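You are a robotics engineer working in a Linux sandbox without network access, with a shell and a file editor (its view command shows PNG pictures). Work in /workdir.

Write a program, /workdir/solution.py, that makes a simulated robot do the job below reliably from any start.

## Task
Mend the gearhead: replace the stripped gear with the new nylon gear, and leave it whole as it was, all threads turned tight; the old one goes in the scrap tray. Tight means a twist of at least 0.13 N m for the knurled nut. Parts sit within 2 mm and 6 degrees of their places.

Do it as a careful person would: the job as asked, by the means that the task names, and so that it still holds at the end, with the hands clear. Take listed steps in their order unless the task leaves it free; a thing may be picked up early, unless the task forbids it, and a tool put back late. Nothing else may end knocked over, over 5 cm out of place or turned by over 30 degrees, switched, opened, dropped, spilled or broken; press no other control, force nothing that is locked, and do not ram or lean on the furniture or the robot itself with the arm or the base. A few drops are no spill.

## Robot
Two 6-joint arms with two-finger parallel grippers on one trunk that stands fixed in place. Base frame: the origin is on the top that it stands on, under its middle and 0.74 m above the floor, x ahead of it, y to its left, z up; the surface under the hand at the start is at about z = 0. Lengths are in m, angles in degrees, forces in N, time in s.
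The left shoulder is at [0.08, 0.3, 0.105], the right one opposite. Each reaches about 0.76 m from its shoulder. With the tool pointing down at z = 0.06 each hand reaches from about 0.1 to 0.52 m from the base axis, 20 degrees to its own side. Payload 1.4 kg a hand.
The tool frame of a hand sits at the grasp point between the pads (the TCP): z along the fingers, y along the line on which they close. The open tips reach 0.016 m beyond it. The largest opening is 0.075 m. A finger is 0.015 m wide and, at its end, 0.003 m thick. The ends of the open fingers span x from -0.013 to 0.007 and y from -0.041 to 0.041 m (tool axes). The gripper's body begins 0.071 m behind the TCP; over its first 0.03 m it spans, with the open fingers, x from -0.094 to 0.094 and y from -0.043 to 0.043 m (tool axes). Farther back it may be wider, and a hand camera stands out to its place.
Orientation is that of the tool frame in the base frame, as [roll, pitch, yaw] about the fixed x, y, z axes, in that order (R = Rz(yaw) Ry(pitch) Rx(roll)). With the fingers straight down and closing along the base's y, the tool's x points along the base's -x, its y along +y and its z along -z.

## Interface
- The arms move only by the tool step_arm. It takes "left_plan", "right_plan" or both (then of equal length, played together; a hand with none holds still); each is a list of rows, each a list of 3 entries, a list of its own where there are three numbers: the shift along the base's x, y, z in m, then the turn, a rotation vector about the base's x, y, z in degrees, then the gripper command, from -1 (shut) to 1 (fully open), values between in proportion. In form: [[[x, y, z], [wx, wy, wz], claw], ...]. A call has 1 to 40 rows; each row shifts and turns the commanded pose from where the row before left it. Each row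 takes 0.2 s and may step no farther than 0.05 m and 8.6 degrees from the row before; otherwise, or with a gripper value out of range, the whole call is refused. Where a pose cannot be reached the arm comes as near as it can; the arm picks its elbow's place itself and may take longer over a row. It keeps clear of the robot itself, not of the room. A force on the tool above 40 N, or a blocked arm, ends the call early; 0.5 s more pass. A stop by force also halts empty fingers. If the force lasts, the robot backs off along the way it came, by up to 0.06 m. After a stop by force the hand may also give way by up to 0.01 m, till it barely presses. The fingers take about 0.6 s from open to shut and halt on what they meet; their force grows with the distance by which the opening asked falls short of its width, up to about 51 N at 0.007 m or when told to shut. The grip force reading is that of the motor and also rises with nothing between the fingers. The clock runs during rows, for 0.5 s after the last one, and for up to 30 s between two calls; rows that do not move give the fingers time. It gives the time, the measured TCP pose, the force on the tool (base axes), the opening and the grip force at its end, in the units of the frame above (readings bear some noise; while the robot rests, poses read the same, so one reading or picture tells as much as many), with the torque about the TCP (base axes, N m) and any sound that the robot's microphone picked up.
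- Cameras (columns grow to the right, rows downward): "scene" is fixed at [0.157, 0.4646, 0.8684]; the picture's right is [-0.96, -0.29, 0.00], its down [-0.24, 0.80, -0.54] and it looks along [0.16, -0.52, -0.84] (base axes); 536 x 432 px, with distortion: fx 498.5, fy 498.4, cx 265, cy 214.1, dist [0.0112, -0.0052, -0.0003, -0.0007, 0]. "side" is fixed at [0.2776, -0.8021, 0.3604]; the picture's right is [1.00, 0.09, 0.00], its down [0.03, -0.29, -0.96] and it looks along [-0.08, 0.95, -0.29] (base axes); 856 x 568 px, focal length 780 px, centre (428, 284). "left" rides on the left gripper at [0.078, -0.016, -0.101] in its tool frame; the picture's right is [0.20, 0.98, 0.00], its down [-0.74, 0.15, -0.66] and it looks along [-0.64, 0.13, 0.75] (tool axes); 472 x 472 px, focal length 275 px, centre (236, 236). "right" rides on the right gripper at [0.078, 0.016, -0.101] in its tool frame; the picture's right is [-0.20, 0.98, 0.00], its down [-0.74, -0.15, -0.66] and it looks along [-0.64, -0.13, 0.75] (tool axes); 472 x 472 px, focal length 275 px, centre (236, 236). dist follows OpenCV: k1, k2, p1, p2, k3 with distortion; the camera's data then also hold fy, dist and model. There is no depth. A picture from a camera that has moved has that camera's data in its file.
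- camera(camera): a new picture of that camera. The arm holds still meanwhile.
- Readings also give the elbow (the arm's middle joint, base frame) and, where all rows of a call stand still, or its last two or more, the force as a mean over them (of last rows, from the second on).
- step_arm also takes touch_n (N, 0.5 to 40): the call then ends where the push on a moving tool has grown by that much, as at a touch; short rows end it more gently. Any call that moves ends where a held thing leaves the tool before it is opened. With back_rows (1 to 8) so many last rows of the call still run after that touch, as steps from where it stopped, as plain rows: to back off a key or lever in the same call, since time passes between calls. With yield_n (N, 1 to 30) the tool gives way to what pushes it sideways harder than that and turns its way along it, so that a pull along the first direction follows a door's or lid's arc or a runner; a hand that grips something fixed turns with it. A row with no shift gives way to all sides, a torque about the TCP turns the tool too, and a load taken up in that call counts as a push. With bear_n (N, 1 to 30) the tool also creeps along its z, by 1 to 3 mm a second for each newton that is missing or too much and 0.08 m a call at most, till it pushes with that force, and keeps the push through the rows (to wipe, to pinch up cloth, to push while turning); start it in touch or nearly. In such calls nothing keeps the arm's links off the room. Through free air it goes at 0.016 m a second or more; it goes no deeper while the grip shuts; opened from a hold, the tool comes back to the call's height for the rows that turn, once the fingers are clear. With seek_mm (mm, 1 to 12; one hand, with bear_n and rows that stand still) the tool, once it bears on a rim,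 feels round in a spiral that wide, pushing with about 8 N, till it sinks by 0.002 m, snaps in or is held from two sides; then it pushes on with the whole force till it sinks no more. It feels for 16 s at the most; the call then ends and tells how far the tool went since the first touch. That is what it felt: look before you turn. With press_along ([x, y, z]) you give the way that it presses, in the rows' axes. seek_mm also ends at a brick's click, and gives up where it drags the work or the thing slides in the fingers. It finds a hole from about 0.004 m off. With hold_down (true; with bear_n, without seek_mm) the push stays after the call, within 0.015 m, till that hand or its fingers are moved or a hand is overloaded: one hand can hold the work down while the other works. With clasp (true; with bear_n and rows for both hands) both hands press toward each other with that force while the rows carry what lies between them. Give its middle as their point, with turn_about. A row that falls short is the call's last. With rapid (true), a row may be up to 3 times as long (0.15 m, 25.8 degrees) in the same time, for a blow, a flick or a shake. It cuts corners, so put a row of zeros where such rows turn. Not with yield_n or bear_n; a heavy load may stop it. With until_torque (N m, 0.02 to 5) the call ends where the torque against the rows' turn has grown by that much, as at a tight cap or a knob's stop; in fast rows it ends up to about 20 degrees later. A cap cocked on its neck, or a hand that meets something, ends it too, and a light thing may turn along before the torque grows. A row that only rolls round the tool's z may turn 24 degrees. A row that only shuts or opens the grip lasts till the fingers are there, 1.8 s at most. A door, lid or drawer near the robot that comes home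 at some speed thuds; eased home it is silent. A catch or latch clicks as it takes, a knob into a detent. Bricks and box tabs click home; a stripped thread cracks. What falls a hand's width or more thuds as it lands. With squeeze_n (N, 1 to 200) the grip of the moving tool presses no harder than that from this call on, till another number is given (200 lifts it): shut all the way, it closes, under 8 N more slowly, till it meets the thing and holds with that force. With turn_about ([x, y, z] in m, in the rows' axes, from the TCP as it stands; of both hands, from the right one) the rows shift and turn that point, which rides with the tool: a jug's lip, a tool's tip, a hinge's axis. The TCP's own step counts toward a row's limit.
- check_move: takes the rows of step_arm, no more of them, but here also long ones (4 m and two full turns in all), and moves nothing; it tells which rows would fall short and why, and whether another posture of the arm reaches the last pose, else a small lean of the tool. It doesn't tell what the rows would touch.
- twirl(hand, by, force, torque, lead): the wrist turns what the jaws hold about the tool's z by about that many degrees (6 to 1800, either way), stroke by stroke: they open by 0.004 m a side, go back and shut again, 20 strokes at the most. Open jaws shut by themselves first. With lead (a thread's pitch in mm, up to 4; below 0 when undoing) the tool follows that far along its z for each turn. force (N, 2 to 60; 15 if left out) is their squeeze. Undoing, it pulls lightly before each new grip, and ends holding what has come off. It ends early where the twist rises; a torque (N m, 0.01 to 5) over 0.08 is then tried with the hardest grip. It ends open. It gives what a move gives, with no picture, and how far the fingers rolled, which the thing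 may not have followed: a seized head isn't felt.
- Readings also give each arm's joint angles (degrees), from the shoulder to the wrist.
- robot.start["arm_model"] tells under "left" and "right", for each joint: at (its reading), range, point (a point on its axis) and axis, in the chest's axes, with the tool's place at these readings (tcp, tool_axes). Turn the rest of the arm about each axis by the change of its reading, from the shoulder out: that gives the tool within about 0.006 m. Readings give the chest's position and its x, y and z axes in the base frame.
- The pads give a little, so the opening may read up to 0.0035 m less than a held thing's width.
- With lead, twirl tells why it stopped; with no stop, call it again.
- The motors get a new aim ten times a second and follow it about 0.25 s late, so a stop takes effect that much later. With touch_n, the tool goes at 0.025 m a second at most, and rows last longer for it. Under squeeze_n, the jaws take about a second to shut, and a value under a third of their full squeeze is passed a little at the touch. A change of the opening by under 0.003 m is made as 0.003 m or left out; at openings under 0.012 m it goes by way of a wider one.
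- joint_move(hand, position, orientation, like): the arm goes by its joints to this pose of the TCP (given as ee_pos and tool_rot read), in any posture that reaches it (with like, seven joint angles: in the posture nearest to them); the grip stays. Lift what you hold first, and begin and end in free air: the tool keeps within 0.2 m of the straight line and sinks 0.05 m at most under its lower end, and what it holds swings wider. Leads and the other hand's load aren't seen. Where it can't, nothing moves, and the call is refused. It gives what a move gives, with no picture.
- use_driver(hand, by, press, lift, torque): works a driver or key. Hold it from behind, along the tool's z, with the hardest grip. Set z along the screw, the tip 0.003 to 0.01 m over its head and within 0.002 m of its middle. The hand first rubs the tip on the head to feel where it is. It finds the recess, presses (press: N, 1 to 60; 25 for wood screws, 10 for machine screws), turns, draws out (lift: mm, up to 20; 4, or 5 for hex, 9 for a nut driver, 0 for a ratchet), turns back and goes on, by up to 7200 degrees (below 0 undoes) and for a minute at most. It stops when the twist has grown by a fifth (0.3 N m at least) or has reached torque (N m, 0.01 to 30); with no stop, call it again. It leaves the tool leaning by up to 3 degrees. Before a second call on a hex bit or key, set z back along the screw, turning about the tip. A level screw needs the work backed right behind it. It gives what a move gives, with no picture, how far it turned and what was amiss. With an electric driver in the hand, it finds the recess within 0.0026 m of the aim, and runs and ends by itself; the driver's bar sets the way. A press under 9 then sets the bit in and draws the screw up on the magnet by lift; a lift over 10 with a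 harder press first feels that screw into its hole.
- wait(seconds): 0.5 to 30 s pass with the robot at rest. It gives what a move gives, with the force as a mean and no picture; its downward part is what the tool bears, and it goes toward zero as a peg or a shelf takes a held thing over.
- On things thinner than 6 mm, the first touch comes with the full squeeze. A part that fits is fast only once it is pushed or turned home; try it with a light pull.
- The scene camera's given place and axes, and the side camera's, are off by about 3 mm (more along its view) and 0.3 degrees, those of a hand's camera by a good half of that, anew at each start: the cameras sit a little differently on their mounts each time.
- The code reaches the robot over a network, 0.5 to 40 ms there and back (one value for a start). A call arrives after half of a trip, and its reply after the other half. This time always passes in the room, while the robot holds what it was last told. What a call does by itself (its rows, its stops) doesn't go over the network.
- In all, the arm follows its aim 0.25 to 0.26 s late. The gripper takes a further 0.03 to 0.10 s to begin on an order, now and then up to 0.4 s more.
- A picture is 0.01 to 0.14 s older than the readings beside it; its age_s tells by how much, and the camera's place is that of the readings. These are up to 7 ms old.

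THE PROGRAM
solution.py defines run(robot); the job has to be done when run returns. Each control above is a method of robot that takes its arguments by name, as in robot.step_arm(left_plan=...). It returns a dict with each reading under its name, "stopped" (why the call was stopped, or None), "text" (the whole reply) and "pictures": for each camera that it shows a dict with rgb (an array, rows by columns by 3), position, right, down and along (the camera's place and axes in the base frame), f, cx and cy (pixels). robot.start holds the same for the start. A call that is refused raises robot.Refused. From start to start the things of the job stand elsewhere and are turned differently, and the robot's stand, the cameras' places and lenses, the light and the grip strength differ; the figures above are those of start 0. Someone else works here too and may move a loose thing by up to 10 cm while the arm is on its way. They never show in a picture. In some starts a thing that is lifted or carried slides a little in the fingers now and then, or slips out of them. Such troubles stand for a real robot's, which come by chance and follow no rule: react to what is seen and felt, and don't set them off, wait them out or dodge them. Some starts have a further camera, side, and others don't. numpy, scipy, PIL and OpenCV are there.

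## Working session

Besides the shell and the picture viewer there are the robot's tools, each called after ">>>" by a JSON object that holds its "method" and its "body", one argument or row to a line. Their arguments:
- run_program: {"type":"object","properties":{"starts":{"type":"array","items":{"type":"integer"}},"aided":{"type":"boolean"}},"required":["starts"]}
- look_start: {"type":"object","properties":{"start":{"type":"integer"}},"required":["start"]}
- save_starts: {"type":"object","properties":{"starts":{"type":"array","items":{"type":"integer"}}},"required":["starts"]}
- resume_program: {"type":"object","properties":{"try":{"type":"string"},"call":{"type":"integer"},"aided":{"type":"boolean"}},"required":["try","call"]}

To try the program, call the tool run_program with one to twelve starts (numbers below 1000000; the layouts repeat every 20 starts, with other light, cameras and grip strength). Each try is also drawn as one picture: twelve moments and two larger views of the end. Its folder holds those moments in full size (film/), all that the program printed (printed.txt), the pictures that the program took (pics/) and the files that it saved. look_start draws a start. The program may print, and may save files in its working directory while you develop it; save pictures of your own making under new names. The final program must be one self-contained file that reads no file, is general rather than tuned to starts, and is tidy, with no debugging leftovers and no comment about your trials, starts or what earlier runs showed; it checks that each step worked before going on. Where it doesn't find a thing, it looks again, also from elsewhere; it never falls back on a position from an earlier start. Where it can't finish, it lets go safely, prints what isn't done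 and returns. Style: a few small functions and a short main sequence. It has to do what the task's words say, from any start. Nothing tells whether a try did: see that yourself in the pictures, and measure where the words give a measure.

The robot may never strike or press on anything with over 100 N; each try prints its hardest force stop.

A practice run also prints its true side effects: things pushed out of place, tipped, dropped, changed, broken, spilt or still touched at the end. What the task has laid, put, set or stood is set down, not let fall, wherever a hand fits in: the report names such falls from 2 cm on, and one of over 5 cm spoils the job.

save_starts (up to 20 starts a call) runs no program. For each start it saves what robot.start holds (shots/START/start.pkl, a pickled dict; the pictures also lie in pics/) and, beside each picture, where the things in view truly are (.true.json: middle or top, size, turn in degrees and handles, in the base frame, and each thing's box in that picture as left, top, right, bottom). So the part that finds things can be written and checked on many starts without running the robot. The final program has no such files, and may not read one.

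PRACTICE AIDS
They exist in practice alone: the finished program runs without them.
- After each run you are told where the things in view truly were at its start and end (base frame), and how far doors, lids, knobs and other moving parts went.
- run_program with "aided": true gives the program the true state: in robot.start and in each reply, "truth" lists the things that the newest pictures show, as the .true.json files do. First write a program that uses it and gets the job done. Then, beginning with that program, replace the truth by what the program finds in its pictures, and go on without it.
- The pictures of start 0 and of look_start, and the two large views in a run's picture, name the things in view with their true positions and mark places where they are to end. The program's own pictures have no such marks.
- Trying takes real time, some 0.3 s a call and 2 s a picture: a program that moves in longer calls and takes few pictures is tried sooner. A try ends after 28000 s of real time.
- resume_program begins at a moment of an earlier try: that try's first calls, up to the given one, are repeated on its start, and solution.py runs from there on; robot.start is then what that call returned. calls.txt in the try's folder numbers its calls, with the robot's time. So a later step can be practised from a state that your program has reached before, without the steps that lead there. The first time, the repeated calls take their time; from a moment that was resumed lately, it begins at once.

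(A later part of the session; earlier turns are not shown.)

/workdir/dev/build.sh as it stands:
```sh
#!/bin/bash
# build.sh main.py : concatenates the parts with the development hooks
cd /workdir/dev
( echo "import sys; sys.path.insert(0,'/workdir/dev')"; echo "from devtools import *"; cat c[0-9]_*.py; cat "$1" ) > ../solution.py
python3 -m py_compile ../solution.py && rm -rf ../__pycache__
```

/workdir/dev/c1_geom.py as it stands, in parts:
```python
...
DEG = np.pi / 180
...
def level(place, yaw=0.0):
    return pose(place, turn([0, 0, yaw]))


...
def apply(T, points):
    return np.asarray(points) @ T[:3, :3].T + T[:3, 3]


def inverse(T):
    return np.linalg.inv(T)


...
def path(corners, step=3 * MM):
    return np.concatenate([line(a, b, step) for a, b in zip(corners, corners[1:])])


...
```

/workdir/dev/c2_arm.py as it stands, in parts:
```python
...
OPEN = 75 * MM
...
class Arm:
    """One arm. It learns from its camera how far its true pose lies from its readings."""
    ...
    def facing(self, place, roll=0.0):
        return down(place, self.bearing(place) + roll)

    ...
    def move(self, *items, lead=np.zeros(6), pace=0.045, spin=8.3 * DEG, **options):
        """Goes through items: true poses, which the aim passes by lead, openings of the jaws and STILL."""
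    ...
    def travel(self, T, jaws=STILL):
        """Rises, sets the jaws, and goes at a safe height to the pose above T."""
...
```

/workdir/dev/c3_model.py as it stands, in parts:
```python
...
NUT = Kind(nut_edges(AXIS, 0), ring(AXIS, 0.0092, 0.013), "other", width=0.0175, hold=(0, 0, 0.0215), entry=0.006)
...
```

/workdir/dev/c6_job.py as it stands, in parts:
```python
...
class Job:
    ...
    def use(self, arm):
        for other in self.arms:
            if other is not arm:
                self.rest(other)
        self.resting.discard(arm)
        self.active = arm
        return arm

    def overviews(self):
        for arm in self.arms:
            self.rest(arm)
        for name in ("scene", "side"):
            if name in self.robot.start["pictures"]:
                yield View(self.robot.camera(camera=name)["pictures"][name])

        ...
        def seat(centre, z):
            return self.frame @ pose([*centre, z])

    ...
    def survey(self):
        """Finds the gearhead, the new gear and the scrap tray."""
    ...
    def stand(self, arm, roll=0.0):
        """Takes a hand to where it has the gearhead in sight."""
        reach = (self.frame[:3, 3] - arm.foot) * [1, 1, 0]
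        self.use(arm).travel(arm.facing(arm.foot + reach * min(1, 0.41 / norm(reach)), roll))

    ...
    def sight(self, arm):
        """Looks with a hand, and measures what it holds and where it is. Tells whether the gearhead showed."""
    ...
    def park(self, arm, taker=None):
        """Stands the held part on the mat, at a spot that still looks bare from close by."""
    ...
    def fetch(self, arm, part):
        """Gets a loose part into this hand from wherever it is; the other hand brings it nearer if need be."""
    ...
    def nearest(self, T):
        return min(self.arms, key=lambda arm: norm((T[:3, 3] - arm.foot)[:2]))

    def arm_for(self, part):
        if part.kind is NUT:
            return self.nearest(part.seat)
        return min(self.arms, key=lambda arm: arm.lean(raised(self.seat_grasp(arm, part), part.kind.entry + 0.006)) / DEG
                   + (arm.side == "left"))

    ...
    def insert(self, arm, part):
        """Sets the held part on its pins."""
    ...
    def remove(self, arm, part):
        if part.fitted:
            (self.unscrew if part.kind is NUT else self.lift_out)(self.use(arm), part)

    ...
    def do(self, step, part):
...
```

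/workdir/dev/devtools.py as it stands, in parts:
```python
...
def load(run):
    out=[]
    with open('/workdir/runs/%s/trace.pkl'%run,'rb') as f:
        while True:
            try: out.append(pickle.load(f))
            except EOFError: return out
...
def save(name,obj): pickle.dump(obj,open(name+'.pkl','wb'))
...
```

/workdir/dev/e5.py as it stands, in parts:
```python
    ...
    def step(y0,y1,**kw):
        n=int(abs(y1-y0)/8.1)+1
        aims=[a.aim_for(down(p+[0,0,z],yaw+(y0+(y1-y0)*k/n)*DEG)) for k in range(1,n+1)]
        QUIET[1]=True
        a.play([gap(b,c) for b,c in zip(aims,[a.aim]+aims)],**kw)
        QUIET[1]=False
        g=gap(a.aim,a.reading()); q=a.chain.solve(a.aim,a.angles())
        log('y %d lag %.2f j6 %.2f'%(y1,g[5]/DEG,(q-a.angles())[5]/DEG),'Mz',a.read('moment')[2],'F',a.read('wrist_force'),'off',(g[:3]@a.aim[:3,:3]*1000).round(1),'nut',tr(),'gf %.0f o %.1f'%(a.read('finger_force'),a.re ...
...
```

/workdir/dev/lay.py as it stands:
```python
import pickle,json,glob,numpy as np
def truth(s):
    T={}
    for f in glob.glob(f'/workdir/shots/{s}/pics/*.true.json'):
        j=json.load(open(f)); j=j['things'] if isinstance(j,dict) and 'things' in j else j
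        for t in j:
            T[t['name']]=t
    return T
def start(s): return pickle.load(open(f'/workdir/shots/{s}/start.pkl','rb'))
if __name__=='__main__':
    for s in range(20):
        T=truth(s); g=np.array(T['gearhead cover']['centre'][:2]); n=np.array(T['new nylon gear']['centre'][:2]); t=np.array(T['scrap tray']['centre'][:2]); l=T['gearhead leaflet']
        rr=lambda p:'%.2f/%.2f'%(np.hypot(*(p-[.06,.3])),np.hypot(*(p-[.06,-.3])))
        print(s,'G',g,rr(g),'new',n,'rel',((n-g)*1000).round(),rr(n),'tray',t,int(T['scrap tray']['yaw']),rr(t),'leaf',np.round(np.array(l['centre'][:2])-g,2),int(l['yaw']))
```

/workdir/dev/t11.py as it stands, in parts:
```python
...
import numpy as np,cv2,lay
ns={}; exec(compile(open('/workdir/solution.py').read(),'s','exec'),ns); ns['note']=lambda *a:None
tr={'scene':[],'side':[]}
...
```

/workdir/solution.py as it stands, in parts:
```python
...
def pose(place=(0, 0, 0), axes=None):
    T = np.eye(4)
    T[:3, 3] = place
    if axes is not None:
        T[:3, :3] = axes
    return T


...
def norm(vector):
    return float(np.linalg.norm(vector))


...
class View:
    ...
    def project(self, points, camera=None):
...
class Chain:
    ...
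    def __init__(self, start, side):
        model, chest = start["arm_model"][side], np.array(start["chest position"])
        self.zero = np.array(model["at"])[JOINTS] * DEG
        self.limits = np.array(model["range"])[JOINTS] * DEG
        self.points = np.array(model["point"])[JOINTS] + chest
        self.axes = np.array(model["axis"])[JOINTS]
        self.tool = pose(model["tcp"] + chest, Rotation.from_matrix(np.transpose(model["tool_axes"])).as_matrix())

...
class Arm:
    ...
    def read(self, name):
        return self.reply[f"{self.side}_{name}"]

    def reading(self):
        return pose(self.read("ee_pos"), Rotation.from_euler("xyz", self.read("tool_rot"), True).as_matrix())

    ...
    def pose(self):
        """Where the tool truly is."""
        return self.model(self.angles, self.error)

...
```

```bash
cd /workdir; awk '/take off output/{f=1} f' runs/018_start108/log.txt | cut -c1-420 | head -48; grep -n -B2 "MISHAP" runs/018_start108/log.txt | cut -c1-500
```

```text
===== take off output gear
247 step r n6 d[144.6  19.   66.7] w[ 0.2  0.  -0.3] g25.5  -> t385/915 [ 315.1 -113.6  121.1] F [-3.3, -2.3, -1.8] Mz -0.06 o25.5 gf0 
248 camera right
  # locate share 0.75 n 241 [ 0.  -0.7  0.5  0.1 -0.1 -2.3]  256
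  # at [ -1.09 -32.12 122.92]
249 step r n1 d[  0.9   2.2 -31.4] w[-0.3  0.6  0.4] g25.5  -> t386/918 [ 316.9 -110.8   93.1] F [1.8, 1.3, 1.8] Mz 0.0 o25.5 gf0 
250 camera right
  # locate share 0.78 n 228 [-0.4 -0.2  0.3 -2.2  2.3 -0. ]  231
  # at [  0.51 -30.68  95.06]
251 step r n3 d[ -0.6   0.9 -24.6] w[ 0.3 -0.1  0.1] g25.5  -> t387/921 [ 317.8 -109.7   69.2] F [-0.1, -0.1, 1.4] Mz 0.0 o25.5 gf0 
252 step r n1 d[-1.2 -0.1 -3.5] w[ 0.2 -0.1  0. ] g25.5  -> t388/922 [ 317.5 -110.1   65.1] F [1.3, 1.3, 0.2] Mz -0.04 o25.5 gf0 
253 step r n1 d[-0.8 -0.1 -0.4] w[ 0.1 -0.1  0. ] g25.5  -> t388/923 [ 315.8 -110.3   63.9] F [0.9, 1.2, 1.1] Mz -0.02 o25.5 gf0 
254 step r n2 d[0. 0. 0.] w[0. 0. 0.] g0.0  -> t390/925 [ 315.3 -109.9   63.1] F [0.42, 0.14, 0.77] Mz 0.01 o8.7 gf53 
     truth: output gear [320, -110, 51] t0 y-88
255 camera right
  # hold share 0.77 n 87 [ -0.3  -0.2  -0.   -1.9   4.9 -22. ] [ 0.215 -0.213 40.493] [0.033 0.244]
256 step r n5 d[ 0.1  0.  21.5] w[ 0. -0. -0.] g0.0  -> t391/929 [ 314.9 -110.    79.2] F [0.1, -0.3, -2.6] Mz -0.01 o8.7 gf53 
     truth: output gear [320, -110, 66] t1 y-88 | stripped gear [320, -79, 39] t0 y-91
257 step r n17 d[  44.5 -171.2   38.5] w[ -0.9   0.8 -91.6] g0.0  -> t393/933 [ 323.7 -140.9  121. ] F [-1.8, -1.5, -1.8] Mz 0.03 o0.0 gf38 stopped in row 6 (right hand): the held thing left the tool; the commanded pose is now the measured one stopped in row 6 (right hand): the held thing left the tool; the commanded pose is now the measured one
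     truth: brass gear [320, -50, 31] t0 y-90 | output gear [407, -99, 18] t115 y-85 | stripped gear [320, -79, 39] t0 y-89
  # MISHAP the output gear has slipped from the fingers
258 step r n1 d[0. 0. 0.] w[0. 0. 0.] g17.5  -> t394/935 [ 323.8 -140.7  121. ] F [-0.51, -0.48, -0.24] Mz -0.01 o17.1 gf0 
     truth: output gear [445, -118, 17] t120 y-176
259 step r n3 d[-0.   0.7  2.2] w[ 0.  -0.1  0.2] g17.5  -> t395/937 [ 323.8 -140.3  122.9] F [-1.05, -0.38, -0.84] Mz 0.0 o17.1 gf0 
     truth: output gear [462, -104, 17] t120 y113
260 step r n5 d[1.3 0.9 0.6] w[ -0.1   0.  -43.9] g27.5  -> t397/940 [ 323.4 -138.7  124.4] F [-1.1, 0.8, 0.2] Mz 0.03 o28.1 gf0 
     truth: output gear [463, -104, 17] t120 y111
261 camera right
  # locate share 0.91 n 359 [-0.1 -0.1  0.1 -0.9  0.  -0.6]  357
  # at [  4.72 -59.49 125.61]
  # search output gear 0.02 0
  # search output gear 0.13 0.5112368
262 step r n7 d[ -69.6 -189.8    0.3] w[ -0.1   0.  -39.1] g27.5  -> t399/945 [ 257.5 -329.5  122.5] F [3.2, -0.1, 1.8] Mz -0.02 o28.1 gf0 
263 camera scene
  # hunt output gear 0.13 0.3079027
  # hunt output gear 0.5 0.85308903
264 step r n8 d[  87.6 -255.6   -1.1] w[ -1.7  -1.7 -36.5] g27.5  -> t403/956 [ 342.6 -582.4  124.3] F [-4.0, 4.8, -2.5] Mz 0.0 o28.1 gf0 
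265 camera right
  # locate share 0.00 n 0 [0. 0. 0. 0. 0. 0.]  0
  # at [  19.95 -499.31  126.16]
  # search output gear 0.02 0
  # search output gear 0.13 0.86597496
  # output gear share 0.16 n 14 [ 0.4 -0.4  0.   0.   0.1 -6.3] [ 425.974 -461.144    0.026] -0.36267781014894973
266 step r n12 d[ -4.  486.2   0.6] w[ 0.6  2.9 80. ] g75.0  -> t406/964 [337.6 -99.6 122.8] F [-3.2, -2.5, -1.9] Mz 0.0 o74.9 gf0 
267 camera right
  # locate share 0.85 n 312 [ 0.3  0.9 -0.3  3.5 -5.4  1.3]  331
  # at [ 20.18 -20.15 124.43]
  # hunt output gear 0.13 0.5092237
548-257 step r n17 d[  44.5 -171.2   38.5] w[ -0.9   0.8 -91.6] g0.0  -> t393/933 [ 323.7 -140.9  121. ] F [-1.8, -1.5, -1.8] Mz 0.03 o0.0 gf38 stopped in row 6 (right hand): the held thing left the tool; the commanded pose is now the measured one stopped in row 6 (right hand): the held thing left the tool; the commanded pose is now the measured one
549-     truth: brass gear [320, -50, 31] t0 y-90 | output gear [407, -99, 18] t115 y-85 | stripped gear [320, -79, 39] t0 y-89
550:  # MISHAP the output gear has slipped from the fingers
--
629-  # hunt output gear 0.5 0.9200725
630-284 step r n8 d[ 239.  -122.5    2.1] w[  17.7  -32.5 -116.1] g27.5  -> t433/1020 [ 606.8 -401.9  122.6] F [-4.3, 1.3, -1.8] Mz -0.05 o27.7 gf0 stopped in row 8 (right hand): the force on the tool passed its limit at 40 N (the readings are from after the stop); the commanded pose is now the measured one stops so far: 1, the hardest at 40 N stopped in row 8 (right hand): the force on the tool passed its limit at 40 N (the readings are from after the stop); the commanded pose is now the measur
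631:  # MISHAP the right hand was stopped on its way
```

```bash
cd /workdir; python3 - <<'E'
import sys; sys.path.insert(0,'dev')
import devtools,cv2,numpy as np
def pic(run,n,cam):
    tr=C.setdefault(run,None) or devtools.load(run); C[run]=tr
    return tr[n][2]['pictures'][cam]['rgb'][...,::-1]
C={}
a=[pic('018_start129',n,'right') for n in (357,359,367,373)]
b=[pic('018_start108',n,'right') for n in (250,255,261,267)]
cv2.imwrite('/tmp/a.png',np.vstack([np.hstack(a),np.hstack(b)]))
print([ (i,list(t[2].get('pictures',{}))) for i,t in enumerate(C['018_start129'][355:362],355)])
E
```

```text
[(355, []), (356, []), (357, ['right']), (358, []), (359, ['right']), (360, []), (361, ['scene'])]
```

View /tmp/a.png

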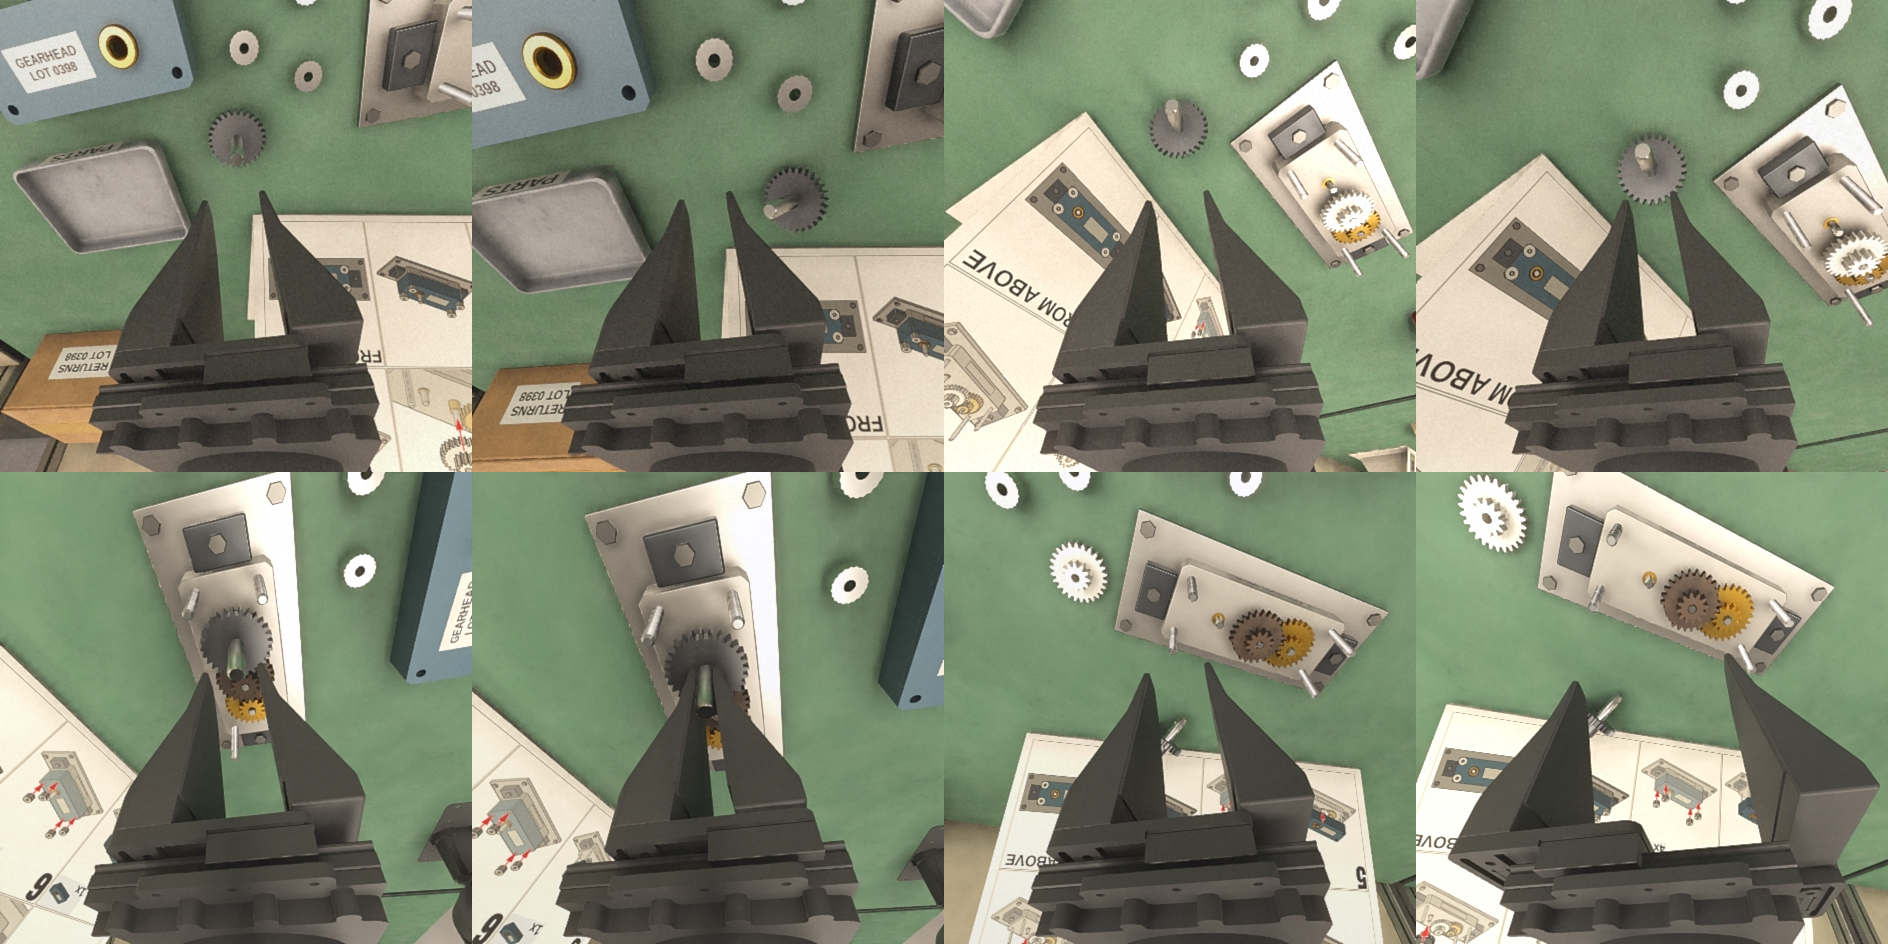

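```bash
cd /workdir/dev; python3 - <<'E'
import lay,numpy as np,cv2
st=lay.start(0); m=st['arm_model']['right']
for k,v in m.items(): print(k,v)
ns={}; exec(compile(open('/workdir/solution.py').read(),'s','exec'),ns)
ims=[]
for s in list(range(100,160)):
    st=lay.start(s)
    class R: start=st
    for cam in('side',):
        v=ns['View'](st['pictures'][cam])
        for side in('right','left'):
            a=ns['Arm'](R(),side); T=a.reading(); c=ns['apply'](T,[0,0,-.08]); u=v.project(c)
            d=np.linalg.norm(c-v.pose[:3,3]); r=int(.16/d*v.focal[0])
            if r<u[0]<v.rgb.shape[1]-r and r*.8<u[1]<v.rgb.shape[0]-r*.8 and d<.85:
                im=v.rgb[...,::-1].copy()
                box=ns['apply'](T,ns['corners'](np.array([[-.094,-.043,-.101],[.094,.043,-.071]])))
                for p in v.project(box): cv2.circle(im,tuple(np.int32(p)),2,(0,0,255),-1)
                cv2.circle(im,tuple(np.int32(v.project(T[:3,3]))),2,(0,255,255),-1)
                im=cv2.copyMakeBorder(im,r,r,r,r,0)[int(u[1]):int(u[1])+2*r,int(u[0]):int(u[0])+2*r]
                im=cv2.resize(im,(460,460)); cv2.putText(im,'%d %s'%(s,side),(3,14),0,.5,(0,255,255)); ims.append(im)
print(len(ims)); ims=ims[:12]
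while len(ims)%4: ims.append(ims[0]*0)
cv2.imwrite('/tmp/a.png',np.vstack([np.hstack(ims[i:i+4]) for i in range(0,len(ims),4)]))
E
```

```text
at [0.38, 26.58, 0.0, 72.91, 82.91, 89.53, 0.4]
range [[-148.0, 173.0], [-88.0, 118.0], [0.0, 0.0], [2.0, 175.0], [-88.0, 88.0], [2.0, 178.0], [-118.0, 118.0]]
point [[0.06, -0.3, -0.0409], [0.08, -0.2998, 0.0], [0.08, -0.2998, 0.0], [0.1981, -0.2991, 0.2361], [0.4497, -0.2974, 0.2549], [0.486, -0.2972, 0.1793], [0.4451, -0.2972, 0.1457]]
axis [[0.0, 0.0, 1.0], [-0.0066, 1.0, 0.0], [0.0, 0.0, 0.0], [-0.0066, 1.0, 0.0], [-0.0066, 1.0, 0.0], [-0.9991, -0.0066, 0.0419], [-0.042, 0.0079, -0.9991]]
slides [False, False, False, False, False, False, False]
tcp [0.3956, -0.2961, 0.0167]
tool_axes [[-0.9991, 0.0003, 0.042], [0.0007, 1.0, 0.0079], [-0.042, 0.0079, -0.9991]]
14
```

View /tmp/a.png

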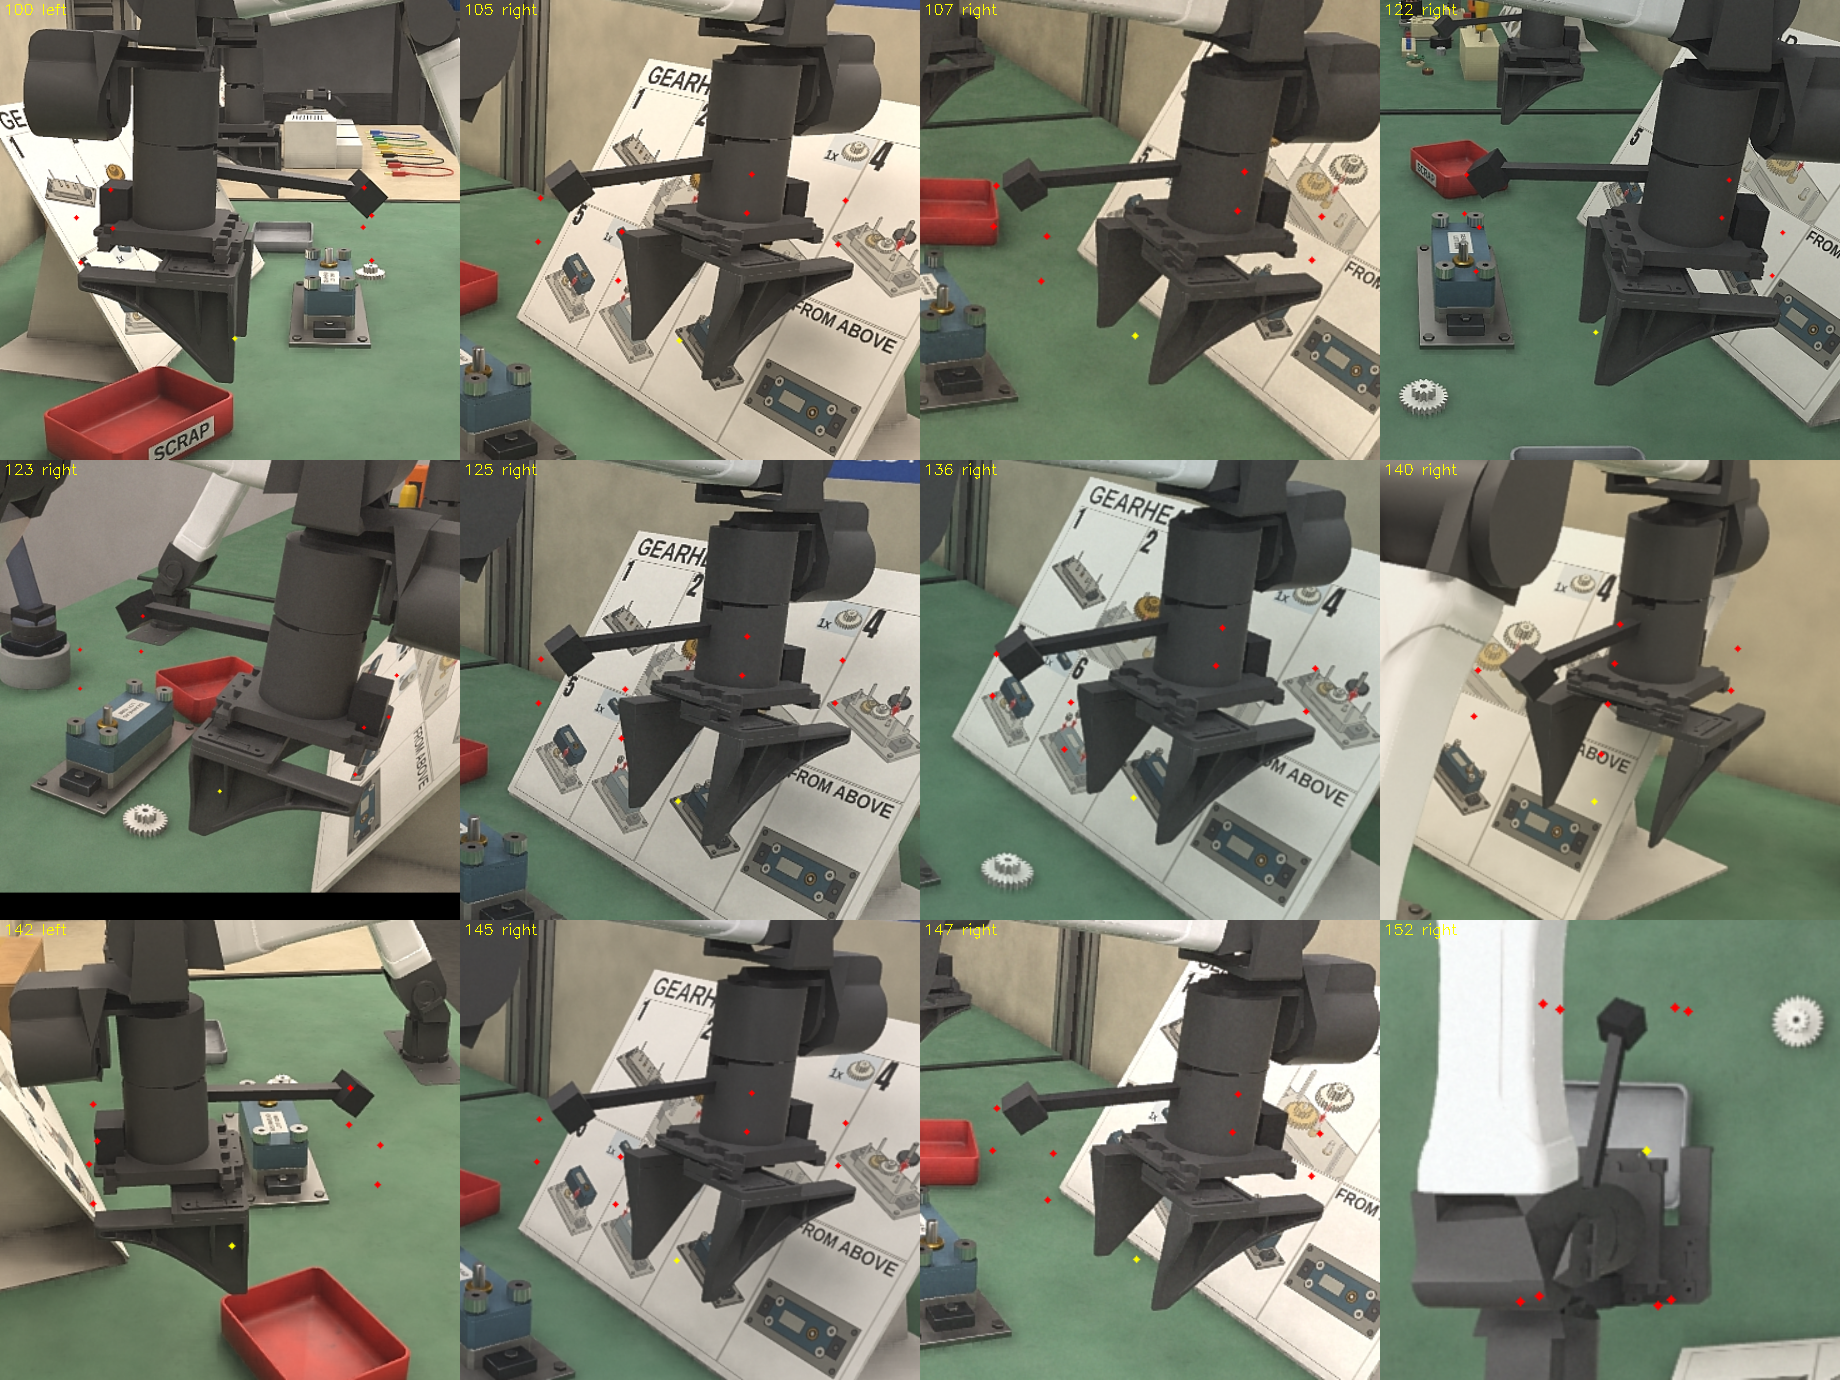

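```bash
cd /workdir; grep -n -B6 -A12 "MISHAP" runs/018_start124/log.txt | cut -c1-260; grep -n "# tight" runs/018_start119/log.txt; tail -32 runs/018_start119/log.txt | cut -c1-200; for r in runs/018_*; do echo $r $(grep -A8 "set down" $r/log.txt | grep "# stripped gear" | tail -1 | cut -c1-120); done
```

```text
501-  # hold share 1.00 n 128 [-1.1  0.  -0.  -1.6 -0.5  0.1] [-17.644   0.084  28.128] [-0.242 -0.52 ]
502-  # locate share 0.78 n 128 [-0.   0.3 -0.2 -0.7  1.3  5. ]  130
503-  # at [-100.98  -51.14  120.25]
504-  # spot [164. -16.   0.] 0 513
505-243 step r n4 d[ -2.9   1.3 -84.1] w[ 0.7 -0.6 -0.3] g0.0  -> t391/891 [171.4 -37.9  63.3] F [1.0, 0.4, 0.1] Mz 0.04 o0.0 gf38 stopped in row 4 (right hand): the held thing left the tool; the commanded pose is now the measured one stopped in row 4 (right h
506-     truth: gearhead cover [160, -17, 17] t0 y-79
507:  # MISHAP the cover has slipped from the fingers
508-244 step r n1 d[0. 0. 0.] w[0. 0. 0.] g67.0  -> t392/892 [171.8 -38.2  63.4] F [-0.11, 0.06, -0.06] Mz -0.02 o67.3 gf0 
509-245 step r n4 d[ 1.  -0.6 64.5] w[-0.   0.1 -0.1] g67.0  -> t394/894 [173.5 -39.8 124.9] F [-0.21, -0.24, -1.14] Mz 0.01 o67.3 gf0 
510-246 step r n3 d[0.1 0.1 0.2] w[-1.   0.8 -0.3] g75.0  -> t395/896 [173.2 -39.  128.2] F [0.3, -1.0, -1.3] Mz 0.0 o74.9 gf0 
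511-247 camera right
512-  # locate share 0.89 n 250 [ 0.1 -0.  -0.   0.5 -0.2 -0.2]  253
513-  # at [-100.72  -50.08  125.28]
514-  # search cover 0.02 0.99966675
515-  # cover share 1.00 n 158 [  0.1  -0.6  -0.1  -0.    0.2 -13.3] [157.113 -19.973  -0.085] 11.23886967793836
516-248 step r n3 d[ -5.9  -4.1 -67.3] w[-0.   0.6 11.1] g71.0  -> t397/900 [168.7 -42.5  61.7] F [0.6, 0.0, 1.2] Mz 0.01 o70.9 gf0 
517-249 camera right
518-  # locate share 0.82 n 99 [-0.5 -0.1  0.2 -0.6  0.2 -1.2]  103
519-  # at [-104.31  -54.76   58.99]
1152:  # tight 1909.19 2.19
1317:  # tight 1928.38 1.92
1489:  # tight 1914.41 2.4
1635:  # tight 1916.3 2.38
726 step r n1 d[-0.1  0.1  0.2] w[  0.4   0.5 -20. ] g0.0  -> t935/2317 [338.8 -14.1  78.2] F [-2.4, -3.8, -0.4] Mz 0.04 o17.0 gf52 
     truth: knurled nut [340, -21, 60] t0 y-159
  # turn 1804.0 -0.61 [-0.45 -0.6  -0.16] [-1.07 -0.88  1.72]
727 step r n1 d[-0.1  0.2  0.3] w[  0.4   0.5 -20. ] g0.0  -> t936/2321 [339.1 -13.8  78.7] F [0.1, -1.0, -0.2] Mz 0.03 o17.0 gf52 
     truth: knurled nut [340, -21, 60] t0 y-179
  # turn 1824.0 -0.3 [-0.79 -0.7  -0.36] [-1.07 -0.88  1.72]
728 step r n1 d[-0.   0.3  0.4] w[  0.4   0.5 -20. ] g0.0  -> t936/2324 [338.6 -14.3  79.1] F [-2.1, -2.1, 0.4] Mz 0.08 o17.0 gf52 
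     truth: knurled nut [340, -21, 60] t0 y161
  # turn 1844.0 -0.29 [-0.29  0.1  -0.37] [-1.07 -0.88  1.72]
729 step r n1 d[0.  0.2 0.2] w[  0.3   0.3 -12. ] g0.0  -> t937/2327 [338.1 -14.5  79.2] F [-3.4, -3.4, 0.1] Mz 0.06 o17.0 gf52 
     truth: knurled nut [340, -21, 60] t0 y149
  # turn 1856.0 0.25 [-1.24  2.02 -0.1 ] [-1.07 -0.88  1.72]
730 step r n12 d[0.6 1.4 0.4] w[ -4.   -6.8 231.9] g27.5  -> t940/2332 [336.9 -12.2  79.3] F [1.4, 2.4, 0.1] Mz -0.05 o27.0 gf0 
     truth: knurled nut [339, -21, 60] t0 y149
731 step r n2 d[ 0.   0.2 -0.4] w[  0.3   0.7 -20. ] g0.0  -> t942/2336 [336.3 -10.6  78.4] F [0.3, -0.7, -0.2] Mz 0.07 o17.0 gf52 
     truth: knurled nut [339, -21, 60] t0 y129
  # turn 1876.0 -0.64 [ 0.53 -1.26  0.5 ] [-1.14 -0.48  1.75]
732 step r n1 d[ 0.1 -0.4 -0.5] w[  0.3   0.7 -20. ] g0.0  -> t942/2339 [336.  -10.8  78. ] F [-1.3, -3.4, 0.1] Mz 0.2 o17.0 gf52 
     truth: knurled nut [339, -21, 59] t0 y110
  # turn 1896.0 -1.34 [ 2.26 -2.68  0.56] [-1.14 -0.48  1.75]
733 step r n1 d[ 0.  -0.3 -0.4] w[  0.2   0.5 -16.3] g0.0  -> t943/2342 [337.7 -11.7  77.5] F [-1.3, -3.4, -0.1] Mz 0.29 o17.0 gf52 
     truth: knurled nut [301, -139, 59] t0 y90 | knurled nut [301, -21, 59] t0 y97 | knurled nut [339, -21, 59] t0 y96 | knurled nut [340, -139, 59] t0 y3
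  # turn 1912.3 -2.58 [ 0.78 -2.32  0.7 ] [-1.14 -0.48  1.75]
734 step r n1 d[-0.  -0.1 -0.1] w[ 0.1  0.1 -4. ] g0.0  -> t944/2345 [338.  -11.8  77.6] F [1.2, -1.2, 0.3] Mz 0.24 o17.0 gf52 
     truth: knurled nut [300, -139, 59] t0 y90 | knurled nut [300, -21, 59] t0 y97 | knurled nut [339, -139, 59] t0 y3 | knurled nut [339, -21, 59] t0 y92
  # turn 1916.3 -2.98 [ 0.48 -2.31  0.52] [-1.14 -0.48  1.75]
735 step r n1 d[0. 0. 0.] w[0.  0.  2.1] g0.0  -> t944/2348 [338.1 -11.2  77.8] F [0.5, 0.3, 0.6] Mz 0.14 o17.0 gf52 
     truth: knurled nut [301, -139, 59] t0 y90 | knurled nut [301, -21, 59] t0 y97 | knurled nut [340, -139, 59] t0 y3 | knurled nut [340, -21, 59] t0 y92
736 step r n2 d[-0.4  1.9 24.7] w[-0.2 -0.1  0.9] g27.5  -> t946/2350 [338.  -10.1 104.8] F [-2.0, -2.4, 0.0] Mz 0.02 o27.0 gf0 
  # tight 1916.3 2.38
737 step r n1 d[0. 0. 0.] w[0. 0. 0.] g37.0  -> t946/2352 [337.5 -10.8 105. ] F [-0.06, -0.79, -0.47] Mz 0.05 o37.0 gf0 
738 step r n9 d[ -79.8 -313.9   19.4] w[   1.     1.5 -111.4] g37.0  -> t949/2356 [ 259.6 -324.4  124.7] F [-1.6, 0.7, -2.1] Mz 0.03 o37.0 gf0 
runs/018_start108
runs/018_start110 # stripped gear share 0.91 n 182 [ 0.5 -0.1 0.1 0.1 -0.1 2.5] [251.523 261.133 4.063] 60.115282948843905
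runs/018_start112 # stripped gear share 0.86 n 172 [-0.3 0.1 -0. -0. -0.1 4.5] [303.611 200.811 3.98 ] 55.26583027319132
runs/018_start115 # stripped gear share 0.87 n 174 [ 0.2 -0.1 0. 0. -0.1 3.4] [409.007 154.298 4.028] 55.23577530927581
runs/018_start118 # stripped gear share 0.79 n 157 [ 0.4 -0.1 0.1 -0. -0.1 -5.2] [220.828 207.225 4.065] 39.74855036124747
runs/018_start119 # stripped gear share 0.91 n 182 [-0.3 0. -0.1 0.1 0.2 -8.2] [373.387 212.144 3.921] 62.594287095064225
runs/018_start124 # stripped gear share 0.92 n 184 [ 0.2 0.2 0.1 0.2 -0.1 0.9] [376.964 343.738 4.11 ] 115.24517934654016
runs/018_start127 # stripped gear share 0.81 n 163 [-0.5 0.2 0. 0.1 -0.1 -4.3] [418.925 189.868 4.013] 114.7401417996969
runs/018_start129 # stripped gear share 0.91 n 182 [ -0.2 -0.1 0. 0.4 0.1 -21.4] [276.58 263.599 4.023] 40.79929375266305
runs/018_start131 # stripped gear share 0.88 n 175 [ 0.2 0.4 0.1 0.1 -0. 0.1] [279.517 92.258 4.061] -4.87887244421785
runs/018_start146 # stripped gear share 0.90 n 180 [-0. 0.1 0. 0.2 -0. 8.3] [223.344 221.97 4.019] -64.27763910587149
runs/018_start57 # stripped gear share 0.82 n 165 [ 0.1 0. 0. 0. -0.1 -4.9] [354.971 128.548 4.021] 69.7294247107812
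```

```bash
cd /workdir/dev; cat > inject.py <<'E'


# development only: opens the fingers on the way, to see how dropped parts land
DROP = dict(row=None, rng=None)
_play = Arm.play
def play(self, rows, **options):
    if self.load is not None and DROP['row'] is not None:
        moving = [k for k, (step, jaws) in enumerate(rows) if norm(step[:3]) > 0]
        if len(moving) > DROP['row']:
            k = moving[DROP['row']]; DROP['row'] = None
            wide = min(OPEN, self.load.kind.width + 0.008)
            rows = rows[:k] + [(step, wide) for step, _ in rows[k:k + 2]]
            log('@@@@@ injected drop of', self.load.name)
        else:
            DROP['row'] -= len(moving)
    return _play(self, rows, **options)
Arm.play = play
E
cat inject.py > d1.py; cat >> d1.py <<'E'

NAMES = {'nut': 'knurled nut', 'cover': 'gearhead cover', 'new gear': 'new nylon gear'}
def run(robot):
    rng = np.random.default_rng(int(robot.start['pictures']['scene']['rgb'].sum()))
    robot = Spy(robot); job = Job(robot); job.survey(); data = []
    def pack(v): return dict(rgb=v.rgb, pose=v.pose, focal=v.focal, centre=v.centre, lens=v.lens, blocked=v.blocked > .5)
    def shoot(arm, truth):
        out = []
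        for roll in np.array([80, 0, -80]) * DEG:
            job.stand(arm, roll); arm.move(OPEN); job.sight(arm); out.append(pack(job.view)); truth.append(robot.last.get('truth', []))
        return out
    def trial(part, rows):
        arm = job.arm_for(part)
        before = shoot(arm, [])
        if part.fitted:
            if part.kind is NUT:
                job.remove(arm, part); DROP['row'] = int(rng.integers(*rows))
            else: DROP['row'] = int(rng.integers(*rows))
        else:
            job.fetch(arm, part); DROP['row'] = int(rng.integers(*rows))
        try:
            job.remove(arm, part); job.park(arm); log('NO DROP'); DROP['row'] = None; return None
        except Mishap as m: log('mishap', m)
        was = arm.pose() @ part.hold; arm.load = None
        arm.travel(arm.pose(), OPEN); robot.wait(seconds=2)
        truth = []; after = shoot(arm, truth)
        fixed = [pack(v) for v in job.overviews()]; truth.append(robot.last.get('truth', []))
        name = NAMES.get(part.name, part.name); known = [p.pose[:3, 3] for p in job.nuts if p.pose is not None and part.kind is NUT]
        found = [t for T in truth for t in T if t['name'] == name and all(norm(np.array(t['centre'][:2]) - k[:2]) > .008 for k in known)]
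        t = found[-1] if found else None; close = []
        if t:
            c = np.array(t['centre']); rel = apply(inverse(job.frame), c)
            print(part.name, 'from', (apply(inverse(job.frame), was[:3, 3]) * 1000).round(), 'to', (rel * 1000).round(), 'tilt', t['tilt'], 'yaw', t['yaw'])
            hand = job.nearest(level(c))
            if .16 < norm((c - hand.foot)[:2]) < .43:
                for roll in np.array([-60, 30]) * DEG:
                    job.use(hand).travel(hand.facing(c, roll), OPEN); job.sight(hand); close.append(pack(job.view))
            part.pose = level([*c[:2], 0], job_yaw(t, part))
        else: print(part.name, 'lost')
        data.append(dict(name=part.name, before=before, after=after, close=close, fixed=fixed, truth=t, frame=job.frame, was=was,
                         parts=[(p.name, p.pose, p.fitted, p.seat) for p in job.parts], index=job.parts.index(part), bare=job.bench.bare.copy()))
        save('data', data)
        return rel if t else np.ones(3)
    def job_yaw(t, part): return (t['yaw'] + 90) * DEG
    def on_gearhead(rel): return rel is not None and abs(rel[0]) < .04 and abs(rel[1]) < .08
    try:
        for nut in job.nuts:
            rel = trial(nut, (0, 9))
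            if rel is not None and norm(rel[:2] - apply(inverse(job.frame), nut.seat[:3, 3])[:2]) < .003:
                nut.fitted, nut.pose = True, nut.seat; job.do(job.take_off, nut)
        if rng.random() < .3:
            if on_gearhead(trial(job.cover, (7, 18))): return
        else: job.do(job.take_off, job.cover)
        if on_gearhead(trial(job.output, (3, 14))): 
            if rng.random() < 2: trial(job.new_gear, (1, 12)); return
        trial(job.old_gear, (4, 14))
        trial(job.new_gear, (1, 12))
    except (Trouble, robot.Refused) as trouble:
        print('TROUBLE', trouble)
E
./build.sh d1.py
```

```text
(no output)
```

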